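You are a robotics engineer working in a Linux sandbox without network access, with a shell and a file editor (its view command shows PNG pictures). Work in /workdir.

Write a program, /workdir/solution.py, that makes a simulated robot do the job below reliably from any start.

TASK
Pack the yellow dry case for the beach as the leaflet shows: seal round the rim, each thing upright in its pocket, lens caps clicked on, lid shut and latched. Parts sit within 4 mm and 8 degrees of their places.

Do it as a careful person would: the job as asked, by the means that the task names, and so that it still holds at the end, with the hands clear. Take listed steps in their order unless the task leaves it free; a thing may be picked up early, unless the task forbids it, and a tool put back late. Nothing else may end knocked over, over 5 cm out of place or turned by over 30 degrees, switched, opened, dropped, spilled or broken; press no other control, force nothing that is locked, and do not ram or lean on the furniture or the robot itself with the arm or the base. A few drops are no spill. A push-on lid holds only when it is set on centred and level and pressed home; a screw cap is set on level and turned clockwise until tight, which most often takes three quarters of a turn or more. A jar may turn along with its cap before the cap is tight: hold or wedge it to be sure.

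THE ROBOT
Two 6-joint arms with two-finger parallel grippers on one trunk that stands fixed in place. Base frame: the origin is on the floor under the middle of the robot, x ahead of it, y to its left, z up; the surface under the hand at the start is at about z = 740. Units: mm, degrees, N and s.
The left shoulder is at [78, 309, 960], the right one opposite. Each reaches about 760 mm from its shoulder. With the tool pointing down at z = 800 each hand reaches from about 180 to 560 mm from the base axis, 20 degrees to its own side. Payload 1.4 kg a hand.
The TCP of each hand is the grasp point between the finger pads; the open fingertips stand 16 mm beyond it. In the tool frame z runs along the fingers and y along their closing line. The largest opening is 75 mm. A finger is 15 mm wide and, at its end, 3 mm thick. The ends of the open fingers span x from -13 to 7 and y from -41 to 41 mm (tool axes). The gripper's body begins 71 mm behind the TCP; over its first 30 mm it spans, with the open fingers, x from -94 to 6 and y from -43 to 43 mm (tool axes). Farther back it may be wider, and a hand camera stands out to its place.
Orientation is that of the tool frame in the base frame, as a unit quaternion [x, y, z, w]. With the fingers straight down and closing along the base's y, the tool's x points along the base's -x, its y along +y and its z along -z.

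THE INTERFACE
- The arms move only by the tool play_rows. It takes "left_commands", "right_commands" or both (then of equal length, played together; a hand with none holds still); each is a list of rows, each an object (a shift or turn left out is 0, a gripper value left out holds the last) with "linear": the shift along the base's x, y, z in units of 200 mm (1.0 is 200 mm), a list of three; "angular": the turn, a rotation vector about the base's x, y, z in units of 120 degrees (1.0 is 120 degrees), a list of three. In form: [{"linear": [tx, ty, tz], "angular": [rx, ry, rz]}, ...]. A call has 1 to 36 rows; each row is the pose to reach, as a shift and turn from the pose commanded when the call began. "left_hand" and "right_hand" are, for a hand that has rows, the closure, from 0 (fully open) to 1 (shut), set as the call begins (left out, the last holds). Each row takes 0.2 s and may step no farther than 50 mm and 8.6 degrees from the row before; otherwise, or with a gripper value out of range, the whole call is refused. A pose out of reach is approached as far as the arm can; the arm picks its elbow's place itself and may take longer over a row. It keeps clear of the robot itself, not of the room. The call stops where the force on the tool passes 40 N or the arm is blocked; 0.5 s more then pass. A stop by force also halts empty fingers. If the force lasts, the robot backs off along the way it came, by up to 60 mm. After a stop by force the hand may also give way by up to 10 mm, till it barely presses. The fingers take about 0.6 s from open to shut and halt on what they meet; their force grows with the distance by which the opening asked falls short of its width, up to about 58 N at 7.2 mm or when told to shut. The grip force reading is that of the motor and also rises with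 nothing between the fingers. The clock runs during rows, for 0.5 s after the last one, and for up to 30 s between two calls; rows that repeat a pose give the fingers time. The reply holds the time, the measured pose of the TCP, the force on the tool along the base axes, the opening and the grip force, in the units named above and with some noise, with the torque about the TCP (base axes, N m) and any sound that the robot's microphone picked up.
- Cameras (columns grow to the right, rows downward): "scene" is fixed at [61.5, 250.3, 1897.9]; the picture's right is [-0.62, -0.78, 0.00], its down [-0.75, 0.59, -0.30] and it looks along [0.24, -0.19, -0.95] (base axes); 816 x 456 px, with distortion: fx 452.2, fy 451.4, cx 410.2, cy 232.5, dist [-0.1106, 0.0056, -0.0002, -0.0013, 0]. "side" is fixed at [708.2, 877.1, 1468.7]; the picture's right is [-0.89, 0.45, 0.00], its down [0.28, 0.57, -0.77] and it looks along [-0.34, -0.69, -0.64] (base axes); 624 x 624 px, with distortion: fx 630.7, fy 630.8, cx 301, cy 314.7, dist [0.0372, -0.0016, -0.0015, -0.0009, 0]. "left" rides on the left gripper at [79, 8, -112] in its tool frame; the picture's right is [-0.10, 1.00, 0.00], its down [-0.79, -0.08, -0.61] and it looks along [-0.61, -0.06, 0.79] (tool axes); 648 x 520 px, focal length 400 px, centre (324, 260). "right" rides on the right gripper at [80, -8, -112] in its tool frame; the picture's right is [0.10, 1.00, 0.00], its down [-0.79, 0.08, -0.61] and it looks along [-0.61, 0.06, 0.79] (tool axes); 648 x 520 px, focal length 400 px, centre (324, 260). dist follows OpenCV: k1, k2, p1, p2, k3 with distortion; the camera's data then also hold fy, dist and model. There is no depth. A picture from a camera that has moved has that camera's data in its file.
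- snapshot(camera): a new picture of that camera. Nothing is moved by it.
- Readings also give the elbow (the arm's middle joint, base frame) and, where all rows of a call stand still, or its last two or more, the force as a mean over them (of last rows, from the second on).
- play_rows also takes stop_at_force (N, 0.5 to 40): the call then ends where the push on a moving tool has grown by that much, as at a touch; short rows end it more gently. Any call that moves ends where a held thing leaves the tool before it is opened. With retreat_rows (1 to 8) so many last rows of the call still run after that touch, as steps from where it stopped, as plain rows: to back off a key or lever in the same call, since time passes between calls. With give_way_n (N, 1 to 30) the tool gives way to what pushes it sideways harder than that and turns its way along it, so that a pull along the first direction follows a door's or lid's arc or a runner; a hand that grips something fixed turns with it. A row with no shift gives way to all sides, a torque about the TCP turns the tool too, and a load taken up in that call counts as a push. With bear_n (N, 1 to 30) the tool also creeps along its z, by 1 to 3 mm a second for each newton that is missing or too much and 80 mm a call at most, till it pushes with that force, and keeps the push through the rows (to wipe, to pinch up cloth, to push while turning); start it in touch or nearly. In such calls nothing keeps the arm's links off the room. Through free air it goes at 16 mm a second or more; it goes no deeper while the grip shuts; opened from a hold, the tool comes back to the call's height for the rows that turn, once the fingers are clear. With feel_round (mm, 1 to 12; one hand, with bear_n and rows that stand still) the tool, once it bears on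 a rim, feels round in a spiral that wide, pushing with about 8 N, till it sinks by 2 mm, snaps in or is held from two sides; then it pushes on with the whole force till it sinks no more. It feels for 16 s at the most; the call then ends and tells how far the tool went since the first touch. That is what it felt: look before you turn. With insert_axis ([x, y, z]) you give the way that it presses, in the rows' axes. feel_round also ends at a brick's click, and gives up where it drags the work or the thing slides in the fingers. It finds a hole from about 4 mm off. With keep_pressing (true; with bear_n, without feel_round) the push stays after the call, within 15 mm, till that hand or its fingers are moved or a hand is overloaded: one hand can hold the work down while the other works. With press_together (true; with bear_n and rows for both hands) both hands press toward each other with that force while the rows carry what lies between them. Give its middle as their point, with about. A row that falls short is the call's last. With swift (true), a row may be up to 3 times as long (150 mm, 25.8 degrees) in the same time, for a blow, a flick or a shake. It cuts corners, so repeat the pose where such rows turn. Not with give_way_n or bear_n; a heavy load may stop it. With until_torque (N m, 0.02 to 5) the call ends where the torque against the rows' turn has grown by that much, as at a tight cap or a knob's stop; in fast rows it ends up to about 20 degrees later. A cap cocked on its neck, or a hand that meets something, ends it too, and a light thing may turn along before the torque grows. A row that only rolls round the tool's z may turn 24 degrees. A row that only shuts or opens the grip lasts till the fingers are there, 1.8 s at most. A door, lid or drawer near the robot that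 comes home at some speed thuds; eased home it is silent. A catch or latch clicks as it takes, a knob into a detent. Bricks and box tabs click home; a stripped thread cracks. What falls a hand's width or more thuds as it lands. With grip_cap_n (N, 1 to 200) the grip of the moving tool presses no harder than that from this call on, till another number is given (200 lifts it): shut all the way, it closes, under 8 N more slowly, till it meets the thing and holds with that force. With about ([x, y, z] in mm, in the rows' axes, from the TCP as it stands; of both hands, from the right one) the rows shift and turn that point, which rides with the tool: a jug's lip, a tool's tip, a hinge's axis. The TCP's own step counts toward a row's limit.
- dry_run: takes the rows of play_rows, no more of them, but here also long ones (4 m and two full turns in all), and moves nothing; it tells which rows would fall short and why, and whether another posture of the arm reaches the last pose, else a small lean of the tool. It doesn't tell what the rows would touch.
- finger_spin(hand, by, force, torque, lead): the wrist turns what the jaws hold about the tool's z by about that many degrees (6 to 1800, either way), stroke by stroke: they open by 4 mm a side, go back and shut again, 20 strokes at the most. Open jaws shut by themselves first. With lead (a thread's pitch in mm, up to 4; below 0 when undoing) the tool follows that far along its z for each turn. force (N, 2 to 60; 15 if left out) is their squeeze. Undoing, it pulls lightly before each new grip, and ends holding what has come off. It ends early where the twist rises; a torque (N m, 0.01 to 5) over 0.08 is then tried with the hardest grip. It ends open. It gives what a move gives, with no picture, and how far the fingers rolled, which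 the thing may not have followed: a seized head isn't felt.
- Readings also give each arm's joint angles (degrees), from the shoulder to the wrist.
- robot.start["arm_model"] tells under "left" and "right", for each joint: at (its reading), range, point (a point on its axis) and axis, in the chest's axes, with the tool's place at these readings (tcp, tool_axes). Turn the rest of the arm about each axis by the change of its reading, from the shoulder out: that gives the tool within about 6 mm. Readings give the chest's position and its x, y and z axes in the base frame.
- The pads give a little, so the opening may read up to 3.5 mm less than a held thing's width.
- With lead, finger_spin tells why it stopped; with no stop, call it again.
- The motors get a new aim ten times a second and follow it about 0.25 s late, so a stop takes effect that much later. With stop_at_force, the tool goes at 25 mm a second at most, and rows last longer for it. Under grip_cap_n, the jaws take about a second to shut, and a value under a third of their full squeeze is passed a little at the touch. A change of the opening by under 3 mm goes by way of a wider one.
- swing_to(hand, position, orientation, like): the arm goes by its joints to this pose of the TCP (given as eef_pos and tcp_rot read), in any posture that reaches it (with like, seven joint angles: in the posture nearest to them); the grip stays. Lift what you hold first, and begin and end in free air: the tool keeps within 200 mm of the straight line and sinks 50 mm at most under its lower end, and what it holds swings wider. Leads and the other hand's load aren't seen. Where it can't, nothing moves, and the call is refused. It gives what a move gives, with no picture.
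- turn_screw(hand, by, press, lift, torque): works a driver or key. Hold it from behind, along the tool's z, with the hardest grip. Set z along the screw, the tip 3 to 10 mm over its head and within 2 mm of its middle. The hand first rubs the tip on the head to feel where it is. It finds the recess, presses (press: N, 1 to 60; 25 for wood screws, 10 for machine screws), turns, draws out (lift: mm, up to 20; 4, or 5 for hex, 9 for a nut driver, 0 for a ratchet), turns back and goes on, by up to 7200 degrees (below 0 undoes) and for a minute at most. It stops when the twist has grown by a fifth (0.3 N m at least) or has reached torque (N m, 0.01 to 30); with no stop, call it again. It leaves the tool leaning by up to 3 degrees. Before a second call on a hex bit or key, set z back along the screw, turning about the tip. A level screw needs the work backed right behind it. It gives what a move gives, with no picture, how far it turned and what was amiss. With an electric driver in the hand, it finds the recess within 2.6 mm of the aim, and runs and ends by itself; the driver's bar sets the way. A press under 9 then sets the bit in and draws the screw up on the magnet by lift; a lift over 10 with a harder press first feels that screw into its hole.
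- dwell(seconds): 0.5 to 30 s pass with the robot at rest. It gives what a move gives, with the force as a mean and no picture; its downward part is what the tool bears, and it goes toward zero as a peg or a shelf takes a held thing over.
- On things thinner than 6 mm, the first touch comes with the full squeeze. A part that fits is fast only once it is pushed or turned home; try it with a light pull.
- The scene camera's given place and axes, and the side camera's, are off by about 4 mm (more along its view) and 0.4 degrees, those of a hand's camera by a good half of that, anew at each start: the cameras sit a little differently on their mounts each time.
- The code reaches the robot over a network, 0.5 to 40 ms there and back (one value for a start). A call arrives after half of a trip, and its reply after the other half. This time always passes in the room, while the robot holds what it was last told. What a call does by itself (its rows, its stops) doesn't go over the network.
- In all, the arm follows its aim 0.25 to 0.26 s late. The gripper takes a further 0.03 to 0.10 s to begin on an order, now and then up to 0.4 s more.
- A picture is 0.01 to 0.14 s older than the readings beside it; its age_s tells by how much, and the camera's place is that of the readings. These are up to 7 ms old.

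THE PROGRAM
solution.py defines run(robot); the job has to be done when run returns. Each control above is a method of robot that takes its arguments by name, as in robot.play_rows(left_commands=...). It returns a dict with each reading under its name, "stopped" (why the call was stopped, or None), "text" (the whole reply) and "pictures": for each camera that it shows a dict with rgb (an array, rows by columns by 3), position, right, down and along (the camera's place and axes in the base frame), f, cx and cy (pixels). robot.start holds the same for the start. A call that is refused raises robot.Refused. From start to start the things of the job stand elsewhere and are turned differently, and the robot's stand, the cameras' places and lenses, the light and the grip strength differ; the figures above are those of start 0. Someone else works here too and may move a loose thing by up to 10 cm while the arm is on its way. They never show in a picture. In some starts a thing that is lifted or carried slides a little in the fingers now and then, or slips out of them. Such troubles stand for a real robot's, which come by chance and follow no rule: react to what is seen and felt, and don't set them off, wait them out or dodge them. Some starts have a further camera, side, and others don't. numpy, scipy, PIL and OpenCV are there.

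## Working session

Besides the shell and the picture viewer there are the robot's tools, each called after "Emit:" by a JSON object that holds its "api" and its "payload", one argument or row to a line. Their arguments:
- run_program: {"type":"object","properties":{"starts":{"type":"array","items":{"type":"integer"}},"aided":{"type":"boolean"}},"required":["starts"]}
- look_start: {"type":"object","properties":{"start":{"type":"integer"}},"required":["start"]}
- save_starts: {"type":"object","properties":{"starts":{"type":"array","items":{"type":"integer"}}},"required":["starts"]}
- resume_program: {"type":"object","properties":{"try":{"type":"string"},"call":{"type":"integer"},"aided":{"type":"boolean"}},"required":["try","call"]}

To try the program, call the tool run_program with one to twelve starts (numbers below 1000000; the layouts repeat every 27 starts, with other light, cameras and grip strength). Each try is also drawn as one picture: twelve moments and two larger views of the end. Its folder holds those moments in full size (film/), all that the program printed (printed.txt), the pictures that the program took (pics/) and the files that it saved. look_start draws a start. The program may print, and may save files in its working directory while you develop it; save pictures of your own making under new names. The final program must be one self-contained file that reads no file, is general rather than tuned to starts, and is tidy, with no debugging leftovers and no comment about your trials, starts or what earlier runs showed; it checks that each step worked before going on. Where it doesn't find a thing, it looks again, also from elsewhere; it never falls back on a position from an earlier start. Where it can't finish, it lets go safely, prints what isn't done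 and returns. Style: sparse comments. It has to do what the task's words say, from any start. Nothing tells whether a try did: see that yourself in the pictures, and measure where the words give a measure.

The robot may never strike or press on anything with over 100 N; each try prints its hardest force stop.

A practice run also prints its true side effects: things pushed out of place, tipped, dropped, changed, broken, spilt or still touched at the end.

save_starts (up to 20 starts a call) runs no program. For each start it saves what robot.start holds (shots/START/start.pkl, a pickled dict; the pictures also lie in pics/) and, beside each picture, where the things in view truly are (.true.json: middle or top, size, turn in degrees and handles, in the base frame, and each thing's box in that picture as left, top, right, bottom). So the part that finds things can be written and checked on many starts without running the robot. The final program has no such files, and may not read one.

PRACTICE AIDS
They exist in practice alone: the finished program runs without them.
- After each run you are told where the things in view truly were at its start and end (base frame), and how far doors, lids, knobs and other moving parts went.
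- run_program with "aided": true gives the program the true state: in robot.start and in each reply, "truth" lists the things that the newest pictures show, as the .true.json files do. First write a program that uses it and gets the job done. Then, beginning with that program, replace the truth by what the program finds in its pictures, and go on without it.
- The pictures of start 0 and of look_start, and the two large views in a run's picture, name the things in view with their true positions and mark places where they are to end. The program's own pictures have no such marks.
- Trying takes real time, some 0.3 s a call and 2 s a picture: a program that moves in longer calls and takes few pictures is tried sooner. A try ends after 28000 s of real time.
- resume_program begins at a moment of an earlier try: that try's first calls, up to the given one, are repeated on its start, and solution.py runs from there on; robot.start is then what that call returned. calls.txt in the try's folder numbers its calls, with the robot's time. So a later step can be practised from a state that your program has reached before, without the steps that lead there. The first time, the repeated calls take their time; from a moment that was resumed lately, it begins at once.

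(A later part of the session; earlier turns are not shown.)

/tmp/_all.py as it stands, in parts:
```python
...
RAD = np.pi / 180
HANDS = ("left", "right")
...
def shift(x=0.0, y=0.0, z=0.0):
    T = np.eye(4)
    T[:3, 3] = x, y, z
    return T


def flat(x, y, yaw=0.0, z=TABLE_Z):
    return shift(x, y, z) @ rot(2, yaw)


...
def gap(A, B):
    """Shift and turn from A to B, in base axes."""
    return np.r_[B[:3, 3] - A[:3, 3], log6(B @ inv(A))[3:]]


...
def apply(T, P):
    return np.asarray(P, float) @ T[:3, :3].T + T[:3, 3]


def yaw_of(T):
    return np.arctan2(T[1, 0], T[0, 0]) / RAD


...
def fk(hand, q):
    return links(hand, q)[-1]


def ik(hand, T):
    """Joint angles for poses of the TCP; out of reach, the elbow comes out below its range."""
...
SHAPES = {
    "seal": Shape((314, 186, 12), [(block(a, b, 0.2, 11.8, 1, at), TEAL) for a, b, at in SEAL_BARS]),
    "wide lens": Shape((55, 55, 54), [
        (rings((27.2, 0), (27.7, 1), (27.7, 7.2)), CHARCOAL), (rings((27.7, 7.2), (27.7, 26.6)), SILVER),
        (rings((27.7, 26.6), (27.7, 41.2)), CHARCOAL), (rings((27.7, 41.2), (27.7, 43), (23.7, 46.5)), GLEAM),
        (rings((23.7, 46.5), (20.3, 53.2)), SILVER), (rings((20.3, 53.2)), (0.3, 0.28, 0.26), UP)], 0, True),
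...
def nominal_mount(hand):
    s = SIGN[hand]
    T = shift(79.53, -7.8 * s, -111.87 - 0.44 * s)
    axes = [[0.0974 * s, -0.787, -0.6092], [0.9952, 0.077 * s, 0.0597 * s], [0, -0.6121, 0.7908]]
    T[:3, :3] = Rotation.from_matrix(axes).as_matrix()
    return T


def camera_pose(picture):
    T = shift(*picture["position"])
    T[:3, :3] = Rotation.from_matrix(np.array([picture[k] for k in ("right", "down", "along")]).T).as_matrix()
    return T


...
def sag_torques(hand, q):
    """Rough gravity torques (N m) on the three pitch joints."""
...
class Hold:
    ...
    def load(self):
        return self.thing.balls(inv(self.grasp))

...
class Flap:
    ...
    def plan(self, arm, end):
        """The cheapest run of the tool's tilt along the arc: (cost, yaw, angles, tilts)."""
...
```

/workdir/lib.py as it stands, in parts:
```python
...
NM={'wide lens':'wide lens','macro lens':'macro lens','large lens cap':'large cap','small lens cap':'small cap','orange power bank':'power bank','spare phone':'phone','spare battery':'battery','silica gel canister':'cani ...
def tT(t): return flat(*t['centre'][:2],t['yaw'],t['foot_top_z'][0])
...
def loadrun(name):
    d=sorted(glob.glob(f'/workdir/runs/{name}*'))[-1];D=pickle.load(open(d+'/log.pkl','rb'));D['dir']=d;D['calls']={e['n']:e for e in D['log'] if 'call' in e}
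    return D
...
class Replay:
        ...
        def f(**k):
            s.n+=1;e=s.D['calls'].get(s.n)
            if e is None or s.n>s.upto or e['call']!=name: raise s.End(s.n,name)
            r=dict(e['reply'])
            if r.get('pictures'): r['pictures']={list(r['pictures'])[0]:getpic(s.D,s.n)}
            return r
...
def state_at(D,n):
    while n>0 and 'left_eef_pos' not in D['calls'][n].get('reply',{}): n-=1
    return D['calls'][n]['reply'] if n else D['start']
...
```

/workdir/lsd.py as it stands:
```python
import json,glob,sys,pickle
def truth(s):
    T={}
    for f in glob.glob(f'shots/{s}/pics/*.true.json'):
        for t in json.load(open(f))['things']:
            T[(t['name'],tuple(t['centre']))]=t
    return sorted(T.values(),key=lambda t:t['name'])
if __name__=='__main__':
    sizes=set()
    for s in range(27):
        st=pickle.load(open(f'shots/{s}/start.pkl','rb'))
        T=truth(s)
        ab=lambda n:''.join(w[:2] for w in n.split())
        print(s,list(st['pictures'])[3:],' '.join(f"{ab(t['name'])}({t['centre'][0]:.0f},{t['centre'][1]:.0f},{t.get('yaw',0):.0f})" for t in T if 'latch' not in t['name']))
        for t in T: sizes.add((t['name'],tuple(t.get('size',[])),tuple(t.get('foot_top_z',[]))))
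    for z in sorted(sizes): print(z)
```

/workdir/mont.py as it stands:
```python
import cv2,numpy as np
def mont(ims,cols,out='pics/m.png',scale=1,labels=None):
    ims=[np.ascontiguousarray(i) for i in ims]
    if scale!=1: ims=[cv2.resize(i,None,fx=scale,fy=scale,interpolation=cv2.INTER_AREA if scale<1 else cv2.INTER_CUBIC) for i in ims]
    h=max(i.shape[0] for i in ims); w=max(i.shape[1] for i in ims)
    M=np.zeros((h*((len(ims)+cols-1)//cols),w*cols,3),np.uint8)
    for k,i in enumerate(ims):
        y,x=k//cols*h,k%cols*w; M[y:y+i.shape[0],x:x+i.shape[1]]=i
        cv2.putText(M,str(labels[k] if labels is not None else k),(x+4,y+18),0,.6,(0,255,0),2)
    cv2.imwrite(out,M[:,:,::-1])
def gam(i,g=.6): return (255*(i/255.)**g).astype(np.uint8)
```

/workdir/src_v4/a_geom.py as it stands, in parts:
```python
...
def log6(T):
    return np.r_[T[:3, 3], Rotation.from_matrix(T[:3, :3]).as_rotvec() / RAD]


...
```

```bash
cd /workdir && grep -E "plan|elsewhere|spot |slot|SETBACK|fallen|case moved" runs/027_start5/o.txt | awk '$1>30' | cut -c1-130 | awk '!/spot/ || /radius=0/ && (/merit=0/||/merit=1\.[012]/) || !/radius/' | head -90; grep -n "^def outline" -A32 src/d_vision.py
```

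```text
31 spot name=wide lens radius=0 merit=0.91 q=0.36/129
31 spot name=macro lens radius=0 merit=0.79 q=0.18/44
31 spot name=large cap radius=0 merit=1.16 q=0.39/94
36 spot name=macro lens radius=0 merit=1.04 q=0.49/48
36 spot name=large cap radius=0 merit=0.96 q=0.41/127
36 spot name=small cap radius=0 merit=0.91 q=0.36/108
40 spot name=wide lens radius=0 merit=1.26 q=0.45/151
40 spot name=large cap radius=0 merit=1.26 q=0.50/113
40 spot name=small cap radius=0 merit=1.14 q=0.46/94
40 spot name=wide lens radius=0 merit=1.26 q=0.54/176
40 spot name=macro lens radius=0 merit=1.23 q=0.45/53
40 spot name=small cap radius=0 merit=1.05 q=0.34/102
43 plan name=seal hand=left cost=1.0 passes=0 tilt=15
75 plan name=wide lens hand=left cost=0.3 passes=0 tilt=0
77 spot name=wide lens radius=0 merit=0.88 q=0.33/294
84 fallen name=wide lens merits=[290. 239.1 168.5 116.9 136.1] at=[323.1 294.7 767.5] up=[-0. 0. 1.] bedded=True
87 plan name=wide lens hand=left cost=0.3 passes=0 tilt=0
113 plan name=macro lens hand=left cost=0.0 passes=0 tilt=0
139 plan name=large cap hand=left cost=0.8 passes=0 tilt=5
169 plan name=small cap hand=left cost=0.8 passes=0 tilt=5
194 plan name=power bank hand=right cost=0.9 passes=0 tilt=30
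196 elsewhere d=[4.3 -12.4 -3.4 0. -0. -1.8] room=25.0 slack=43.1
198 plan name=power bank hand=left cost=1.9 passes=0 tilt=40
200 elsewhere d=[3.1 12. 3.9 -0.3 0.1 2.3] room=25.0 slack=11.5
202 plan name=power bank hand=right cost=4.9 passes=0 tilt=30
204 elsewhere d=[-2.5 -12.4 -1.4 0.3 -0.2 -2.1] room=25.0 slack=42.7
206 plan name=power bank hand=left cost=5.8 passes=0 tilt=45
208 elsewhere d=[2.4 12.2 1.5 -0.3 0.2 2.1] room=16.4 slack=16.9
210 plan name=power bank hand=right cost=8.1 passes=0 tilt=50
237 plan name=phone hand=right cost=1.7 passes=0 tilt=35
239 slot d=[-1.5 2.7 -2.6 0.4 0.4 -0.4] q=0.80/150
239 spot name=phone q=0.67/82
264 plan name=battery hand=left cost=0.3 passes=0 tilt=0
291 plan name=battery hand=right cost=1.0 passes=0 tilt=20
293 spot name=battery radius=0 merit=0.6 q=0.05/106
300 fallen name=battery merits=[118.6 92.7 129.3 122.8 75.1] at=[301.3 -353.1 773.6] up=[0. 0.5 0.8] bedded=False
305 fallen name=battery merits=[207.2 193.1 177.2 177.4 177.7] at=[411.7 105.4 785.8] up=[-0.7 -0. 0.7] bedded=False
313 fallen name=battery merits=[286. 272.7 223.8 242.3 211.6] at=[295.8 -281. 772.2] up=[-0.1 0. 1. ] bedded=False
316 plan name=battery hand=right cost=1.0 passes=0 tilt=20
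318 elsewhere d=[5.4 17.1 1.2 -0. 0.2 2.5] room=25.0 slack=47.2
320 plan name=battery hand=right cost=1.6 passes=0 tilt=25
322 spot name=battery radius=0 merit=0.67 q=0.12/92
329 fallen name=battery merits=[140.8 134.7 108. 111.8 99.5] at=[292.4 -314.5 795.8] up=[0.1 0.1 1. ] bedded=False
334 fallen name=battery merits=[219.1 199.5 174.9 131.7 166.6] at=[410.9 106.1 784.5] up=[-0.8 0. 0.6] bedded=False
342 fallen name=battery merits=[191.7 116.6 138.3 118. 92.6] at=[300.4 -292.3 744.6] up=[-0.1 -0. 1. ] bedded=False
347 plan name=battery hand=right cost=2.1 passes=0 tilt=25
381 plan name=battery hand=right cost=3.0 passes=0 tilt=15
383 spot name=battery radius=0 merit=1.24 q=0.49/110
383 elsewhere d=[6.8 -17.3 4.1 -0.1 0.4 -3.5] room=25.0 slack=28.2
385 plan name=battery hand=right cost=3.7 passes=0 tilt=15
387 spot name=canister radius=0 merit=0.79 q=0.24/66
387 elsewhere d=[-4.6 -11.5 -2.2 -0.1 -0.5 1.8] room=25.0 slack=27.1
389 plan name=battery hand=right cost=5.3 passes=0 tilt=15
391 spot name=battery radius=0 merit=0.62 q=0.07/104
398 fallen name=battery merits=[139.1 132.2 91.6 87.7 97.3] at=[283.6 -333.8 786.3] up=[-0. -0.1 1. ] bedded=False
403 fallen name=battery merits=[267.1 187.9 244.5 111.3 212. ] at=[409. 74.6 786.5] up=[-0.7 -0. 0.7] bedded=False
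406 plan name=battery hand=right cost=10.9 passes=1 tilt=105
408 spot name=battery radius=0 merit=1.07 q=0.52/47
415 fallen name=battery merits=[163.6 156.6 231.5 262.1 185.8] at=[410.7 76.3 787.9] up=[-0.8 0. 0.7] bedded=False
418 plan name=battery hand=left cost=11.2 passes=1 tilt=60
425 SETBACK why=the battery is not in the fingers
438 fallen name=battery merits=[146. 227.9 250.4 164.7 193.7] at=[410.8 76. 787.3] up=[-0.8 0. 0.7] bedded=False
441 plan name=battery hand=left cost=11.8 passes=2 tilt=30
443 spot name=battery radius=0 merit=1.24 q=0.69/43
460 SETBACK why=the battery is not in the fingers
479 plan name=battery hand=left cost=3.2 passes=0 tilt=5
481 spot name=battery radius=0 merit=1.1 q=0.45/74
488 fallen name=battery merits=[198. 183.6 199. 167.5 153.3] at=[396.5 279.6 748.6] up=[-1. -0.2 -0.1] bedded=False
492 fallen name=battery merits=[236.2 123.1 180.3 139.9 129.2] at=[409.3 94.1 796.7] up=[-0.9 0. 0.5] bedded=False
495 plan name=battery hand=right cost=10.4 passes=1 tilt=90
497 spot name=battery radius=0 merit=1.13 q=0.55/104
504 fallen name=battery merits=[180.1 220.4 204.8 140.7 170.6] at=[412.1 99.5 790.9] up=[-0.9 0. 0.4] bedded=False
507 plan name=battery hand=right cost=12.5 passes=1 tilt=90
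514 SETBACK why=the battery is not in the fingers
524 fallen name=battery merits=[223.1 175.8 141.2 123. 197.6] at=[424.6 117.8 802.2] up=[0.2 0.4 0.9] bedded=False
527 plan name=battery hand=left cost=4.6 passes=0 tilt=30
529 spot name=battery radius=0 merit=0.92 q=0.37/64
536 fallen name=battery merits=[146.6 225.3 148.1 195.1 215.9] at=[423.1 121.8 804.7] up=[0.1 0.2 1. ] bedded=False
539 plan name=battery hand=left cost=4.3 passes=0 tilt=35
541 spot name=battery radius=0 merit=0.95 q=0.40/85
548 fallen name=battery merits=[210.5 209.5 218.7 163.9 172.7] at=[411.2 95.2 787. ] up=[-0.9 0.1 0.4] bedded=False
552 fallen name=battery merits=[167.7 120.2 184.1 126.7 121.5] at=[343.8 157.4 777.1] up=[0. -0.1 -1. ] bedded=False
560 fallen name=battery merits=[136.8 124.6 129.5 109.9 86. ] at=[295.6 -333.2 794.5] up=[-0.1 0.1 1. ] bedded=False
565 fallen name=battery merits=[270.9 247. 162.8 203.2 164.5] at=[391.6 281.4 753.1] up=[-1. -0. -0.1] bedded=False
568 plan name=battery hand=left cost=13.2 passes=2 tilt=60
570 spot name=battery radius=0 merit=1.12 q=0.55/97
580 fallen name=battery merits=[289.8 275. 230.7 252.1 182.5] at=[396.3 279.9 747.1] up=[-1. -0. -0.1] bedded=True
583 plan name=canister hand=right cost=0.9 passes=0 tilt=0
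585 spot name=canister radius=0 merit=0.8 q=0.25/69
592 fallen name=canister merits=[163.3 191.7 134.1 101.9 115.9] at=[410.7 -343.4 765.6] up=[0.1 0. 1. ] bedded=True
220:def outline(view, shape, T, ground=GREY, spacing=4.0):
221-    """Edge samples, in the shape's frame, along the visible borders of its painted parts."""
222-    hulls = []
223-    for points, colour in facing_parts(shape, T, view.eye):
224-        uv = view.project(points)
225-        order = cv2.convexHull(uv.astype(np.float32), returnPoints=False)[:, 0]
226-        step = np.roll(uv[order], -1, 0) - uv[order]
227-        length = norm(step, axis=1) + 1e-9
228-        hulls.append((points[order], uv[order], step[:, ::-1] * [1, -1] / length[:, None], length, colour))
229-    rows = [np.zeros((0, 12))]
230-    for k, (points, uv, normal, length, colour) in enumerate(hulls):
231-        if len(points) < 3:
232-            continue
233-        # The short ends of a thin outline are sampled more densely, or they would have no say.
234-        spread = 2 * normal.T @ (normal * length[:, None]) / length.sum() + 0.05 * np.eye(2)
235-        length = length * (normal @ inv(spread) * normal).sum(1) ** 0.6 + 1e-9
236-        ends = np.cumsum(length)
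237-        along = np.arange(spacing / 2, ends[-1], max(spacing, ends[-1] / 250))
238-        i = np.searchsorted(ends, along)
239-        tangent = np.roll(points, -1, 0)[i] - points[i]
240-        P = points[i] + tangent * (1 - (ends[i] - along) / length[i])[:, None]
241-        spot = view.project(P)
242-        beyond, keep = np.tile(np.array(ground, float), (len(P), 1)), np.ones(len(P), bool)
243-        for j, (_, other, other_normal, _, other_colour) in enumerate(hulls):
244-            probe = spot + normal[i] * np.reshape([1.5] if j < k else [-1.5, 0.5], (-1, 1, 1))
245-            inside = ((probe @ other_normal.T - (other * other_normal).sum(1)) < 0).all(2).any(0)
246-            if j < k:
247-                beyond[inside] = other_colour
248-            elif j > k:
249-                keep &= ~inside
250-        keep &= abs(beyond - colour).max(1) > 0.01
251-        outward = normal[i] @ view.T[:3, :2].T
252-        tangent /= norm(tangent, axis=1)[:, None] + 1e-9
```

```bash
cd /workdir && cat > t.py <<'E'
from lib import *
D=loadrun(sys.argv[1]);W=[e for e in D['log'] if e.get('world')]
for e in (W[0],W[len(W)//2],W[-1]): print(e['n'],[a['errors'] for a in e['world']['arms']], [log6(inv(nominal_mount(a['hand']))@a['mount']) for a in e['world']['arms']])
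for e in D['log']:
    if e.get('tag')=='case' and e['n']<int(sys.argv[2]):
        c=D['calls'][e['n']]
        if c['args']['camera']=='right':
            r=state_at(D,e['n']);print(e['n'],np.round(r['right_joint angles']),e['d'].round(1))
E
python3 - 027_start5 420 < t.py; cat src/c_plan.py | sed -n 1,60p; sed -n '/^def links/,/^def ik/p' src/a_geom.py
```

```text
40 [array([-1.88, -0.17, -0.36,  1.26,  0.46,  3.44,  0.01,  0.14,  0.24]), array([-3.18,  2.01, -0.76,  9.39,  2.27, -2.22, -0.01,  0.12, -0.35])] [array([ 1.34, -1.51, -5.17, -0.02,  0.08,  0.04]), array([-0.28, -1.39, -0.27,  0.01, -0.04, -0.04])]
379 [array([-1.81, -0.21, -0.51,  1.12,  0.52,  3.47,  0.01,  0.18,  0.29]), array([-3.23,  2.12, -1.81,  9.63,  2.37, -2.3 , -0.  ,  0.16,  0.07])] [array([ 1.34, -1.51, -5.17, -0.02,  0.08,  0.04]), array([-0.28, -1.39, -0.27,  0.01, -0.04, -0.04])]
944 [array([-1.98, -0.27, -0.96,  1.28,  0.42,  3.12,  0.02,  0.21,  0.65]), array([-3.4 ,  1.9 , -1.66,  9.61,  2.41, -2.47,  0.01,  0.16,  0.11])] [array([ 1.34, -1.51, -5.17, -0.02,  0.08,  0.04]), array([-0.28, -1.39, -0.27,  0.01, -0.04, -0.04])]
17 [ 62.  36.   0.  53.  73. 115. -83.] [-56.8  18.4  36.7   6.7   7.7  -2.6]
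19 [ 28.  15.   0. 107.  20.  62.  86.] [ 8.7  2.3  4.5  3.4  0.6 -0.1]
21 [ 50.  10.   0. 118.   4.  94. -95.] [-0.5 -1.5  1.7  0.5 -0.8  0.1]
23 [44. 49.  0. 53. 53. 92. 59.] [-2.1  1.1 -1.4 -0.1  0.3 -0.1]
25 [  35.   46.    0.   50.   63.   70. -111.] [-2.2  5.3  0.8  0.   0.3 -0. ]
222 [ 37.  43.   0.  82.  10.  56. -40.] [-0.3 -1.2 -2.7  0.3  0.   0.1]
225 [ 37.  43.   0.  85.   5.  55. -40.] [-0.5 -0.6 -1.3  0.3  0.1  0.1]
235 [ 35.  39.   0.  88.   7.  53. -42.] [ 0.7  0.1 -0.4  0.3  0.1 -0. ]
249 [ 36.  57.   0.  48.  41.  65. -47.] [-4.6  3.9  0.6  0.1  0.2  0.2]
252 [ 36.  60.   0.  46.  42.  64. -46.] [-3.5  5.5  0.7  0.1  0.1  0. ]
262 [ 35.  57.   0.  45.  44.  64. -47.] [-0.9  5.2  0.8 -0.   0.1 -0.2]
359 [ 54.  50.   0.  57.  46. 112.  52.] [ 2.8 -3.9 -0.8 -0.1 -0.4 -0.4]
362 [ 54.  53.   0.  59.  42. 113.  53.] [ 0.5 -3.9 -0.1  0.1 -0.2 -0.2]
379 [ 57.  52.   0.  56.  46. 115.  57.] [-0.6 -4.4  0.2  0.1 -0.2 -0. ]


# ---------------------------------------------------------------- clearance

# Sections of a finger: z, the x of its slanted edge, its thickness.
FINGER = np.array([(16, -5, 2.7), (-12, -30, 7.5), (-37, -53, 18), (-45, -68, 21), (-50, -92, 22), (-66, -92, 22)])
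FINGER_STEPS = [[np.interp(-z, -FINGER[:, 0], column) for column in FINGER.T]
                for z in (16, 10, 3, -5, -14, -23, -32, -41, -50, -64)]


def finger_points():
    points = []
    for z, edge, thick in FINGER_STEPS:
        for x in np.linspace(edge, 6, int((6 - edge) / (9 if z > -20 else 18)) + 2):
            points.append((x, thick, z, 0))
            if -60 < z < 0:
                points.append((x, 0, z, 0))
    return np.array(points, float)


FINGER_BALLS = finger_points()
BODY_BALLS = np.array([(x, y, -76, 13) for x in (-82, -57, -31, -6) for y in (-36, -12, 12, 36)]
                      + [(-44, 0, z, 27) for z in (-105, -135, -165)] + [(-76, 0, -98, 18)]
                      + [(x, 0, -119, 9) for x in (0, 20, 40, 60)] + [(88, y, -121, 21) for y in (-8, 8)], float)


def hand_balls(opening):
    finger = FINGER_BALLS + [0, opening / 2, 0, 0]
    return np.vstack([finger, finger * [1, -1, 1, 1], BODY_BALLS])


def arm_balls(hand, q, opening):
    """Balls (x, y, z, radius) that cover the arm, for each row of joint angles."""
    top, elbow, fore, wrist, tcp = links(hand, np.atleast_2d(q))
    groups = ((tcp, hand_balls(opening)),
              (wrist, np.array([(-45, 0, 0, 36), (-65, 0, 0, 38.0)])),
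              (fore, np.array([(0, 0, 0, 45.0)])),
              (elbow, np.array([(0, 0, z, 45.0) for z in (0, 50, 100, 150, 200)])),
              (top, np.array([(0, 0, z, 38.0) for z in (0, 50, 100, 150, 200)])))
    return np.concatenate([moved_balls(T, B) for T, B in groups], 1)


def moved_balls(T, B):
    out = np.empty((len(T), len(B), 4))
    out[..., :3] = B[:, :3] @ T[:, :3, :3].transpose(0, 2, 1) + T[:, None, :3, 3]
    out[..., 3] = B[:, 3]
    return out


class Solid:
    """A box, or a cylinder about its z, between two corners in the frame T."""

    def __init__(self, T, low, high, is_round=False, margin=0.0):
        low, high = np.array(low, float), np.array(high, float)
        self.T = T @ shift(*(low + high) / 2)
        self.half, self.is_round, self.margin = (high - low) / 2, is_round, margin

    def distance(self, P):
        d = abs((P - self.T[:3, 3]) @ self.T[:3, :3])
        if self.is_round:
def links(hand, q):
    """Frames at the shoulder, elbow, forearm's end, wrist and TCP."""
    q = np.asarray(q, float)
    top = shift(*shoulder(hand)) @ rot(2, q[..., 0]) @ shift(SHOULDER_OUT) @ rot(1, q[..., 1])
    elbow = top @ shift(z=UPPER_ARM) @ rot(1, q[..., 2] - ELBOW_KINK)
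    fore = elbow @ shift(z=FOREARM) @ rot(1, q[..., 3] + ELBOW_KINK)
    wrist = fore @ shift(z=WRIST_LINK)
    return top, elbow, fore, wrist, wrist @ rot(0, -q[..., 4]) @ rot(2, q[..., 5]) @ shift(*-WRIST)


def fk(hand, q):
    return links(hand, q)[-1]


def ik(hand, T):
```

```bash
cd /workdir && cat > se.py <<'E'
from lib import *
# error of the spotted pose at the hover view of each take
def errs(run):
    D=loadrun(run);tr={};plan=None
    for e in D['log']:
        if e.get('reply',{}).get('truth'): last=e['reply']['truth']
        if e.get('tag')=='plan': plan=e
        if e.get('tag')=='spot' and plan and e['name']==plan['name'] and 'T' in e and e.get('merit',2)>1.22:
            c=[t for t in last if NM.get(t['name'])==e['name']];p=plan;plan=None
            if not c or e['n']-p['n']>4: continue
            est=apply(e['T'],(0,0,SHAPES[e['name']].height/2));t=min(c,key=lambda t:norm(est-t['centre']))
            h=p['hand'];r=state_at(D,e['n'])
            yield run,e['n'],e['name'],h,np.round(r[h+'_joint angles'])[[0,1,3,4,5,6]],(est-t['centre']).round(1),np.round(t['centre'])
if __name__=='__main__':
  for a in sys.argv[1:]:
    for x in errs(a): print(*x)
E
python3 - 027_start5 < se.py | grep right; ls runs | grep -E "start(5|32)$"
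```

```text
027_start5 196 power bank right [ 17.  31.  94.  39.  63. -77.] [-24.  -27.1  -3.4] [ 475. -132.  769.]
027_start5 204 power bank right [ 17.  33.  90.  41.  63. -78.] [-23.5 -27.6  -0.9] [ 475. -132.  769.]
027_start5 212 power bank right [  8.  36.  93.  40.  43. -88.] [-26.9 -22.3   0. ] [ 475. -132.  769.]
027_start5 239 phone right [  8.  45.  69.  37.  62. -54.] [-28.  -21.5  -2.4] [ 601. -167.  779.]
027_start5 318 battery right [ -9.  29.  99.  25.  81. -34.] [-39.2 -18.6   1.2] [ 526. -341.  766.]
027_start5 349 battery right [ -0.  28.  99.  27. 112.  55.] [-39.2 -16.9  -0.8] [ 526. -341.  766.]
027_start5 383 battery right [  7.  -5. 141.  21.  85. -31.] [-32.9 -24.9   4. ] [ 336. -274.  766.]
027_start5 387 battery right [  5.  -4. 138.  27. 107.  60.] [-37.8 -36.3   1.9] [ 336. -274.  766.]
027_start5 509 battery right [ 47.  48.  63.  42.  74. -38.] [-13.9 -27.   12.2] [425. 126. 778.]
027_start5 639 canister right [  9.  18. 113.  38.  86. -96.] [-33.6 -12.1   1.1] [ 438. -273.  763.]
027_start5 669 card reader right [ 32.  -1. 137.  28.  84. -55.] [-29.6  -1.1   0.2] [ 298. -180.  763.]
027_start5 700 card right [ 18.  47.  68.  50.  88. -49.] [-16.2 -56.6  -1.3] [ 539. -186.  762.]
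027_start5 710 card right [ 17.  55.  54.  51.  81. -45.] [ 5.9 26.8  9.2] [ 539. -186.  762.]
027_start5 756 card right [ 16.  49.  64.  53.  89. -50.] [-28.  -19.3  -0.7] [ 539. -186.  762.]
027_start5 760 card right [ -1.  33. 106.   8.  42. -57.] [-29.8 -19.2  -0. ] [ 539. -186.  762.]
027_start5 843 card right [ 24.  53.  54.  51.  81. -46.] [-19.9 -15.    8.5] [ 567. -111.  762.]
027_start5 937 card right [ 25.  52.  56.  50. 102.  45.] [-25.7 -17.8  13.2] [ 567. -111.  762.]
016_start5
025_start32
027_start5
```

```bash
cd /workdir && sed -n 1,16p runs/027_start5/o.txt | cut -c1-150; grep -c "case moved" runs/02[4-7]*/o.txt | tr '\n' ' ' | sed 's/runs.//g;s/.o.txt//g'; cat > t.py <<'E'
from lib import *
for d in sorted(glob.glob('runs/02[2-7]*')):
    try: D=loadrun(d[5:])
    except Exception: continue
    W=[e for e in D['log'] if e.get('world')]
    if not W: continue
    case=[tT(t) for t in D['start']['truth'] if t['name']=='dry case'][0]
    e=W[0];print(d[5:],e['n'],gap(case,e['world']['case'])[[0,1,5]].round(1),*[a['errors'][:6].round(1) for a in e['world']['arms']],[f['n'] for f in D['log'] if f.get('tag')=='case moved'])
E
python3 - < t.py
```

```text
6 case d=[3.9 -16.8 -4.6 -0.8 -0.7 2.7] q=0.98/589
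8 case d=[4.8 -4.1 5.5 0.6 -2.2 -0.2] q=0.92/691
10 case d=[0.9 0.1 -0.3 -0.1 -0.2 -0.2] q=0.89/492
12 case d=[-0.3 -0.1 1.3 -0.2 0.1 -0.3] q=0.94/618
14 case d=[-0.1 1.1 -0.2 0.2 0. -0.2] q=0.95/610
17 case d=[-56.8 18.4 36.7 6.7 7.7 -2.6] q=0.95/666
19 case d=[8.7 2.3 4.5 3.4 0.6 -0.1] q=0.93/686
21 case d=[-0.5 -1.5 1.7 0.5 -0.8 0.1] q=0.93/731
23 case d=[-2.1 1.1 -1.4 -0.1 0.3 -0.1] q=0.94/658
25 case d=[-2.2 5.3 0.8 0. 0.3 -0. ] q=0.94/724
27 spot name=stand radius=25 merit=1.61 q=0.75/219
27 spot name=canister radius=25 merit=1.73 q=0.86/40
29 spot name=battery radius=25 merit=1.41 q=0.63/50
29 spot name=canister radius=0 merit=1.74 q=0.94/33
29 spot name=battery radius=25 merit=1.36 q=0.61/62
31 spot name=card reader radius=25 merit=1.89 q=0.95/25
024_start11:6 024_start12:0 024_start19:0 024_start6:0 024_start7:0 024_start8:0 025_start27:0 025_start28:0 025_start30:0 025_start32:0 025_start36:0 025_start40:0 025_start41:0 025_start42:0 025_start43:0 025_start44:0 025_start45:0 025_start47:0 027_start1:0 027_start10:0 027_start20:0 027_start22:0 027_start23:0 027_start24:2 027_start25:0 027_start26:0 027_start3:0 027_start41:0 027_start5:0 027_start9:0 023_start19 75 [0.  8.3 0.8] [ 1.3 -0.2 -0.3  0.1 -0.3 -0.3] [ 0.3  0.5 -0.8 -1.3  1.2 -1.2] []
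023_start2 39 [ 6.6 -3.8 -0.9] [-1.6 -0.2 -0.9 -2.2  1.9  3.6] [-0.3  0.5 -1.1  0.6 -1.8  2.9] []
024_start11 53 [12.5 12.8  2.2] [ 2.7  0.3 -0.7 -0.3 -1.3  2.3] [ 1.3  0.2 -1.3 -4.6  0.2 -0.7] [1663, 1676, 1730, 1807, 1830, 1880]
024_start12 39 [-10.5   6.    0.9] [ 2.   0.2 -0.4  3.4 -2.5 -1.7] [ 0.8  0.4 -0.7  1.4 -1.1  1.2] []
024_start19 49 [-0.8  8.9  0.9] [ 1.5 -0.5 -0.1  0.  -0.3 -0.4] [ 0.4  0.5 -0.9 -1.4  1.2 -1.2] []
024_start6 46 [-7.5  8.3  1.4] [ 1.7 -0.5  0.2  1.8 -0.4 -0.3] [ 0.7  0.5 -1.   0.4  0.8 -1.5] []
024_start7 42 [ 0.4 11.2  1.5] [ 2.   0.4 -0.9  1.6 -0.4 -0.1] [ 0.9  0.2 -0.6 -2.1  1.3 -2.3] []
024_start8 44 [-0.8 10.7  1.4] [ 0.8 -0.2 -0.7  1.3  1.8  3.1] [ 1.   0.3 -0.9 -1.5  0.4 -0.4] []
025_start27 47 [ 0.6 -0.4 -0.7] [ 1.1 -0.1 -0.4 -0.  -1.4 -0.4] [-0.9  0.  -0.3  0.7  0.2  4.4] []
025_start28 43 [-4.2 -3.4 -0.1] [ 1.2  0.5 -0.8  1.6 -3.  -0.9] [-0.7  0.2 -0.   1.4  0.3 -0.7] []
025_start30 43 [-7.3 10.9  1.5] [ 1.4  0.5 -0.6  2.3 -0.4 -0.9] [ 0.8  0.1 -0.8 -0.8  1.  -2.6] []
025_start32 43 [-14.5 -11.9  -2.7] [-2.  -0.2 -0.2  1.3  0.5  3.3] [-3.4  2.  -0.6  9.3  2.6 -2.3] []
025_start36 40 [14.1 -5.5 -0.7] [ 0.1 -0.6 -0.5 -3.3 -1.5 -2. ] [-0.5  0.9 -1.5 -1.6 -0.8 -5.1] []
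025_start40 44 [0.3 8.6 0.9] [ 2.3  0.1 -0.3  1.7 -2.1  2.3] [-0.4  0.3 -0.8 -0.5  2.5  3.1] []
025_start42 39 [ 0.9  1.2 -0.6] [ 0.1  0.3 -0.9 -0.2  0.4  5. ] [-0.9  0.  -0.6  0.   0.6  4.9] []
025_start43 39 [ 4.2 -6.9 -0.8] [-0.2 -0.2 -0.9 -1.2 -1.2  1. ] [ 0.2  0.9 -1.2  0.6 -3.  -0.6] []
025_start44 41 [3.1 6.8 1.2] [ 0.6 -0.6 -0.5 -0.7  1.4 -0.1] [ 1.2  0.6 -0.8 -2.5 -1.8 -0.4] []
025_start45 73 [-2.5 -8.1 -1.4] [-1.9  0.1 -0.8 -1.2  2.1  2.3] [-1.8  1.3 -1.3  2.9  0.3 -1.3] []
025_start47 158 [9.1 4.9 0.7] [ 1.  -0.1 -0.7 -1.   1.2 -2.1] [ 1.4  0.3 -1.2 -3.2 -1.4 -1.9] []
027_start1 40 [ 2.6 11.8  1.6] [ 1.9  0.7 -1.   1.7 -0.8  3.3] [ 1.2  0.2 -0.8 -2.2  0.6 -4.3] []
027_start10 40 [ 2.6 11.8  1.6] [ 1.9  0.7 -1.   1.7 -0.8  3.3] [ 1.2  0.2 -0.8 -2.2  0.6 -4.3] []
027_start20 107 [8.3 4.  0.4] [ 0.8 -0.1 -0.8 -1.   1.1 -2.2] [ 1.4  0.1 -1.3 -3.  -1.5 -1.4] []
027_start22 36 [-3.5 -2.3 -0. ] [-0.8 -0.2 -0.7  0.6  1.9 -2.8] [ 0.   0.6 -0.7  1.7 -1.6 -1.3] []
027_start23 38 [-4.9  0.9  0.3] [ 0.4 -0.1 -0.6  1.1 -0.2 -2.1] [ 1.   0.6 -0.9  0.8 -2.4 -2.9] []
027_start24 39 [-0.  14.7  1.6] [ 1.6 -0.2 -0.3  0.9  0.6  2.9] [ 1.6  0.1 -0.8 -2.9 -0.4  3.7] [493, 588]
027_start25 43 [-1.9 -1.8  0.3] [ 0.7 -0.4 -0.2  0.4 -1.6 -2.4] [-0.1  0.8 -0.9  1.1 -1.1 -2.5] []
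027_start26 50 [  6.2 -10.   -1. ] [-0.5  0.  -1.1 -2.1 -2.1  2.3] [-0.2  0.4 -0.9  0.5 -3.8  0.4] []
027_start3 38 [-6.8 11.8  1.6] [ 1.6  0.4 -0.6  2.3 -0.3 -1.2] [ 0.8  0.4 -1.1 -0.6  1.1 -3.1] []
027_start41 54 [4.7 6.4 1.5] [ 0.8  0.2 -0.8 -0.1  0.8  0.2] [ 1.   0.3 -1.  -2.  -0.8  0.3] []
027_start5 40 [-13.6 -11.3  -2.6] [-1.9 -0.2 -0.4  1.3  0.5  3.4] [-3.2  2.  -0.8  9.4  2.3 -2.2] []
027_start9 38 [14.3 -7.5  0.1] [-0.2 -0.5 -0.7 -3.2 -1.5 -1.9] [-0.7  0.6 -1.2 -1.5 -0.9 -4.9] []
```

```bash
cd /workdir && sed -i "s|d=sorted(glob.glob(f'/workdir/runs/{name}\*'))\[-1\]|d=(glob.glob(f'/workdir/runs/{name}') or sorted(glob.glob(f'/workdir/runs/{name}*')))[-1]|" lib.py && cat > t.py <<'E'
from lib import *
A=[]
for d in sorted(glob.glob('runs/02[2-7]*')):
    try: D=loadrun(d[5:])
    except Exception: continue
    W=[e for e in D['log'] if e.get('world')]
    if not W: continue
    case=[tT(t) for t in D['start']['truth'] if t['name']=='dry case'][0]
    w=W[0]['world'];A.append(np.r_[gap(case,inv(w['scene_error'])@w['case'])[[0,1,5]],gap(case,w['case'])[[0,1,5]]])
A=np.array(A);print(A.mean(0),A.std(0),abs(A).max(0))
E
python3 - < t.py; grep -h elsewhere runs/02[4-7]*/o.txt | cut -c1-90 | awk 'NR%2==0' | head -30; sed -n '/^def search/,/^def sweep/p' src/d_vision.py
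```

```text
[-2.39 -0.1   0.06  0.16  2.31  0.3 ] [6.73 5.3  0.36 7.17 7.89 1.21] [16.47 10.13  0.77 14.47 14.7   2.71]
537 elsewhere d=[11. -6.4 -0.4 3.2 -0. -1.1] room=6.7 slack=16.4
373 elsewhere d=[11. 9.3 -4.8 13.4 -12.3 -0.5] room=-6.6 slack=38.1
401 elsewhere d=[1.1 -0.8 1.7 -0.4 5.9 0. ] room=6.5 slack=-0.0
200 elsewhere d=[3.1 12. 3.9 -0.3 0.1 2.3] room=25.0 slack=11.5
208 elsewhere d=[2.4 12.2 1.5 -0.3 0.2 2.1] room=16.4 slack=16.9
383 elsewhere d=[6.8 -17.3 4.1 -0.1 0.4 -3.5] room=25.0 slack=28.2
669 elsewhere d=[-7.3 12.1 0.2 -0. 0.2 0.9] room=25.0 slack=30.9
843 elsewhere d=[13. -8.4 -0.4 -0.1 0.2 -2. ] room=13.7 slack=10.3
def search(view, shape, centre, radius, turns, grain, solids=(), z=TABLE_Z, ground=GREY, by_edges=0.0):
    """Matches the painted shape against the picture, laid flat; gives (score, pose), best first."""
    level = z + 0.8 * abs(turns[0][2, :3]) @ shape.size
    eye = view.eye

    def laid(points):
        return (eye[:2] + (points - eye)[:, :2] * ((eye[2] - level) / (eye[2] - points[:, 2:])) - centre) / grain

    drawings = [[(laid(points), colour) for points, colour in facing_parts(shape, shift(*centre, z) @ turn, eye)]
                for turn in turns]
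    every = np.vstack([points for drawing in drawings for points, _ in drawing])
    low, high = np.floor(every.min(0)).astype(int) - 5, np.ceil(every.max(0)).astype(int) + 6
    if (high - low).max() > 400:
        return []
    n = int(radius / grain) + 1
    x, y = np.meshgrid(np.arange(low[0] - n, high[0] + n), np.arange(low[1] - n, high[1] + n))
    grid = np.dstack([x * grain + centre[0], y * grain + centre[1], level + 0 * x])
    sparse = grid[::2, ::2]
    seen = view.sees(sparse.reshape(-1, 3), solids).reshape(sparse.shape[:2]).astype(np.float32)
    seen = cv2.resize(seen, x.shape[::-1], interpolation=cv2.INTER_NEAREST)
    base = TONES @ ground - [1, 0, 0]
    picture = view.sample(view.tones, view.project(grid)) - base.astype(np.float32)
    field = edge_field(cv2.GaussianBlur(picture, (0, 0), 0.7), FAINT) * seen[..., None]
    picture = cv2.GaussianBlur(picture * seen[..., None], (0, 0), 0.7)
    power, light = (picture ** 2).sum(2), picture[..., 0].copy()

    def match(a, b):
        return cv2.matchTemplate(a, b, cv2.TM_CCORR)

    scores = []
    for drawing in drawings:
        canvas = np.zeros((*(3 * (high - low))[::-1], 4), np.float32)
        for points, colour in drawing:
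            hull = cv2.convexHull(np.round(((points - low) * 3 + 1) * 8).astype(np.int32))
            cv2.fillConvexPoly(canvas, hull, [*(TONES @ (colour - ground)).tolist(), 1.0], shift=3)
        canvas = cv2.resize(canvas, tuple(high - low), interpolation=cv2.INTER_AREA)
        window = cv2.dilate((canvas[..., 3] > 0).astype(np.float32), np.ones((7, 7)))
        model = cv2.GaussianBlur(canvas[..., :3].copy(), (0, 0), 1.0)
        model[..., 0] -= model[..., 0].sum() / window.sum() * 0.7
        model *= window[..., None]
        own = (model ** 2).sum(2)
        mean = match(light, window) / window.sum()
        shown = match(seen, own)
        common = match(picture, model) - 0.7 * mean * model[..., 0].sum()
        spread = match(power, window) - 0.91 * mean ** 2 * window.sum()
        score = 2 * common / (spread + 0.75 * shown + 0.25 * own.sum())
        if by_edges:
            edges = edge_field(canvas * np.float32([1, 1, 1, 0.5]), MFAINT)
            own = norm(edges, axis=2)
            score += by_edges * (match(field, edges) / (0.75 * match(seen, own) + 0.25 * own.sum()) - score)
        scores.append(score)
    best, which = np.max(scores, 0), np.argmax(scores, 0)
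    peaks = np.argwhere((best >= cv2.dilate(best, np.ones((7, 7)))) & (best > 0.25))
    found = [(float(best[i, j]), shift(centre[0] + (j - n) * grain, centre[1] + (i - n) * grain, z) @ turns[which[i, j]])
             for i, j in peaks]
    return sorted(found, key=lambda f: -f[0])[:6]


def turns_for(shape, grain, rest=np.eye(4)):
    step = np.clip(4.5 * grain / shape.size.max() / RAD, 3, 20)
    turn = shape.turn if abs(rest[2, 2]) > 0.99 else 360
    return rot(2, np.linspace(0, turn, int(turn / step) + 1, endpoint=False)) @ rest


def sweep(view, shape, low, high, cell, turns, grain, solids):
```

```bash
cd /workdir && cat > kal.py <<'E'
from lib import *
import os
if not os.path.exists('/tmp/kal.pkl'):
  R=[]
  for d in sorted(glob.glob('runs/02[2-7]*')):
    try: D=loadrun(d[5:])
    except Exception: continue
    W=[e for e in D['log'] if e.get('world')]
    if not W: continue
    case=[tT(t) for t in D['start']['truth'] if t['name']=='dry case'][0];w=W[0]['world'];ev=[];plan=None
    for e in D['log']:
        if e.get('reply',{}).get('truth'): last=e['reply']['truth']
        if e.get('tag')=='case moved': break
        if e.get('tag')=='plan': plan=e
        if e.get('tag') in('case','spot') and 'T' in e:
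            c=D['calls'][e['n']];h=c['args'].get('camera')
            if h not in HANDS: continue
            read=camera_pose(c['reply']['pictures'][h])@inv(nominal_mount(h));seen=w['arms'][h=='right']['mount']@inv(e['eye'])@e['T']
            if e['tag']=='case':
                cs=[tT(t) for t in last if t['name']=='dry case']
                if cs and norm(gap(case,cs[0]))>1.5: break
                if len(e['marks'][0][0])>60 and np.mean(abs(e['marks'][0][1])<1)>.6: ev.append(('c',h,read,seen,len(e['marks'][0][0])))
            elif plan and e['name']==plan['name'] and e.get('merit',0)>1.4 and e['n']-plan['n']<=4:
                p=apply(seen,(0,0,SHAPES[e['name']].height/2));est=apply(e['T'],(0,0,SHAPES[e['name']].height/2));plan=None
                cc=[t for t in last if NM.get(t['name'])==e['name']]
                if cc:
                    t=min(cc,key=lambda t:norm(est-t['centre']))
                    if t['tilt']<3: ev.append(('s',h,read,p,apply(inv(case),t['centre'])))
    R.append((d[5:],inv(w['scene_error'])@w['case'],case,ev))
  pickle.dump(R,open('/tmp/kal.pkl','wb'))
R=pickle.load(open('/tmp/kal.pkl','rb'))
def true(h,read,x):
    q=ik(h,read);T=fk(h,q+x[:6]+np.r_[0,x[6:9]*sag_torques(h,q),0,0]+np.r_[0,0,0,0,x[15]*np.sin(q[5]*RAD),0]+np.r_[0,0,0,x[16]*np.cos(q[5]*RAD),0,0])
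    return shift(*x[9:12])@T@shift(*x[12:15])
def trial(sp,yaw,noise=(1.1,1.1,.9,.2,.2,.2)):
    E=[];C=[];N=len(sp);worst=[]
    for name,before,case,ev in R:
        x=np.zeros(2*N+3);x[[1,2,7,8]]=x[np.add([1,2,7,8],N)]=.3,.3,.14,.2;x[-3:]=*before[:2,3],yaw_of(before)
        P=np.diag(np.square(list(sp)*2+[7,7,yaw]));k=0;e0=len(E)
        for kind,h,read,seen,z in ev:
            own=slice(0,N) if h=='left' else slice(N,2*N)
            if kind=='s': E.append(apply(inv(flat(*x[-3:]))@true(h,read,x[own]),seen)-z);continue
            f=lambda x:log6(inv(flat(*x[-3:]))@true(h,read,x[own])@seen)
            P=P+np.diag(np.square(([.015]*6+[0]*(N-6))*2+[.15,.15,.05]));p=x;k+=1
            idx=[i for i in list(range(2*N+3))[own]+[2*N,2*N+1,2*N+2] if P[i,i]>0]
            for it in range(2 if k<11 else 1):
                r=f(x);H=np.zeros((6,len(x)))
                if it==0 and k>10: C.append(r)
                for i in idx: d=x.copy();d[i]+=.01;H[:,i]=(f(d)-r)*100
                K=P@H.T@inv(H@P@H.T+np.diag(np.square(noise)));x=p-K@(r+H@(p-x))
            P=P-K@H@P
        if len(E)>e0: worst.append(norm(E[e0:],axis=1).max())
    E=np.array(E);print(sp[9:],yaw,noise[0],noise[3],'spot rms',np.sqrt((E**2).mean(0)),'worst',np.sort(worst)[-4:].round(),'case',np.sqrt(np.square(C).mean(0)),flush=True)
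b=[1.6,1.2,1.4,4,3,4,.03,.08,.5]
for a in eval(sys.argv[1]): trial(*a)
E
export OMP_NUM_THREADS=1; time python3 - "[(b+[0]*8,1.5)]" < kal.py; (python3 - "[(b+[0]*8,.4),(b+[3,3,2,0,0,0,0,0],.4),(b+[0,0,0,2,2,2,0,0],.4)]" < kal.py &  python3 - "[(b+[0]*6+[1,1],.4),(b+[3,3,2,2,2,2,1,1],.4),(b+[0]*8,.4,(2,2,1.5,.25,.25,.25))]" < kal.py; wait)
```

```text
[0, 0, 0, 0, 0, 0, 0, 0] 1.5 1.1 0.2 spot rms [3.9  3.76 1.52] worst [13. 14. 15. 33.] case [1.27 1.11 0.81 0.12 0.16 0.14]
[0, 0, 0, 0, 0, 0, 0, 0] 0.4 1.1 0.2 spot rms [3.94 3.76 1.53] worst [14. 14. 15. 33.] case [1.27 1.11 0.81 0.12 0.16 0.14]
[0, 0, 0, 0, 0, 0, 1, 1] 0.4 1.1 0.2 spot rms [3.85 3.6  1.52] worst [12. 14. 14. 33.] case [1.23 1.02 0.8  0.13 0.16 0.15]
[3, 3, 2, 0, 0, 0, 0, 0] 0.4 1.1 0.2 spot rms [3.98 3.37 1.52] worst [11. 14. 14. 34.] case [1.27 1.09 0.81 0.12 0.16 0.14]
[3, 3, 2, 2, 2, 2, 1, 1] 0.4 1.1 0.2 spot rms [3.82 3.24 1.51] worst [10. 10. 14. 36.] case [1.19 0.96 0.77 0.12 0.15 0.14]
[0, 0, 0, 2, 2, 2, 0, 0] 0.4 1.1 0.2 spot rms [3.81 3.62 1.49] worst [14. 14. 14. 34.] case [1.19 1.   0.78 0.12 0.15 0.15]
[0, 0, 0, 0, 0, 0, 0, 0] 0.4 2 0.25 spot rms [3.94 3.73 1.56] worst [14. 14. 15. 33.] case [1.3  1.16 0.87 0.12 0.16 0.14]
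real	0m15.730s
user	0m15.588s
sys	0m0.100s
```

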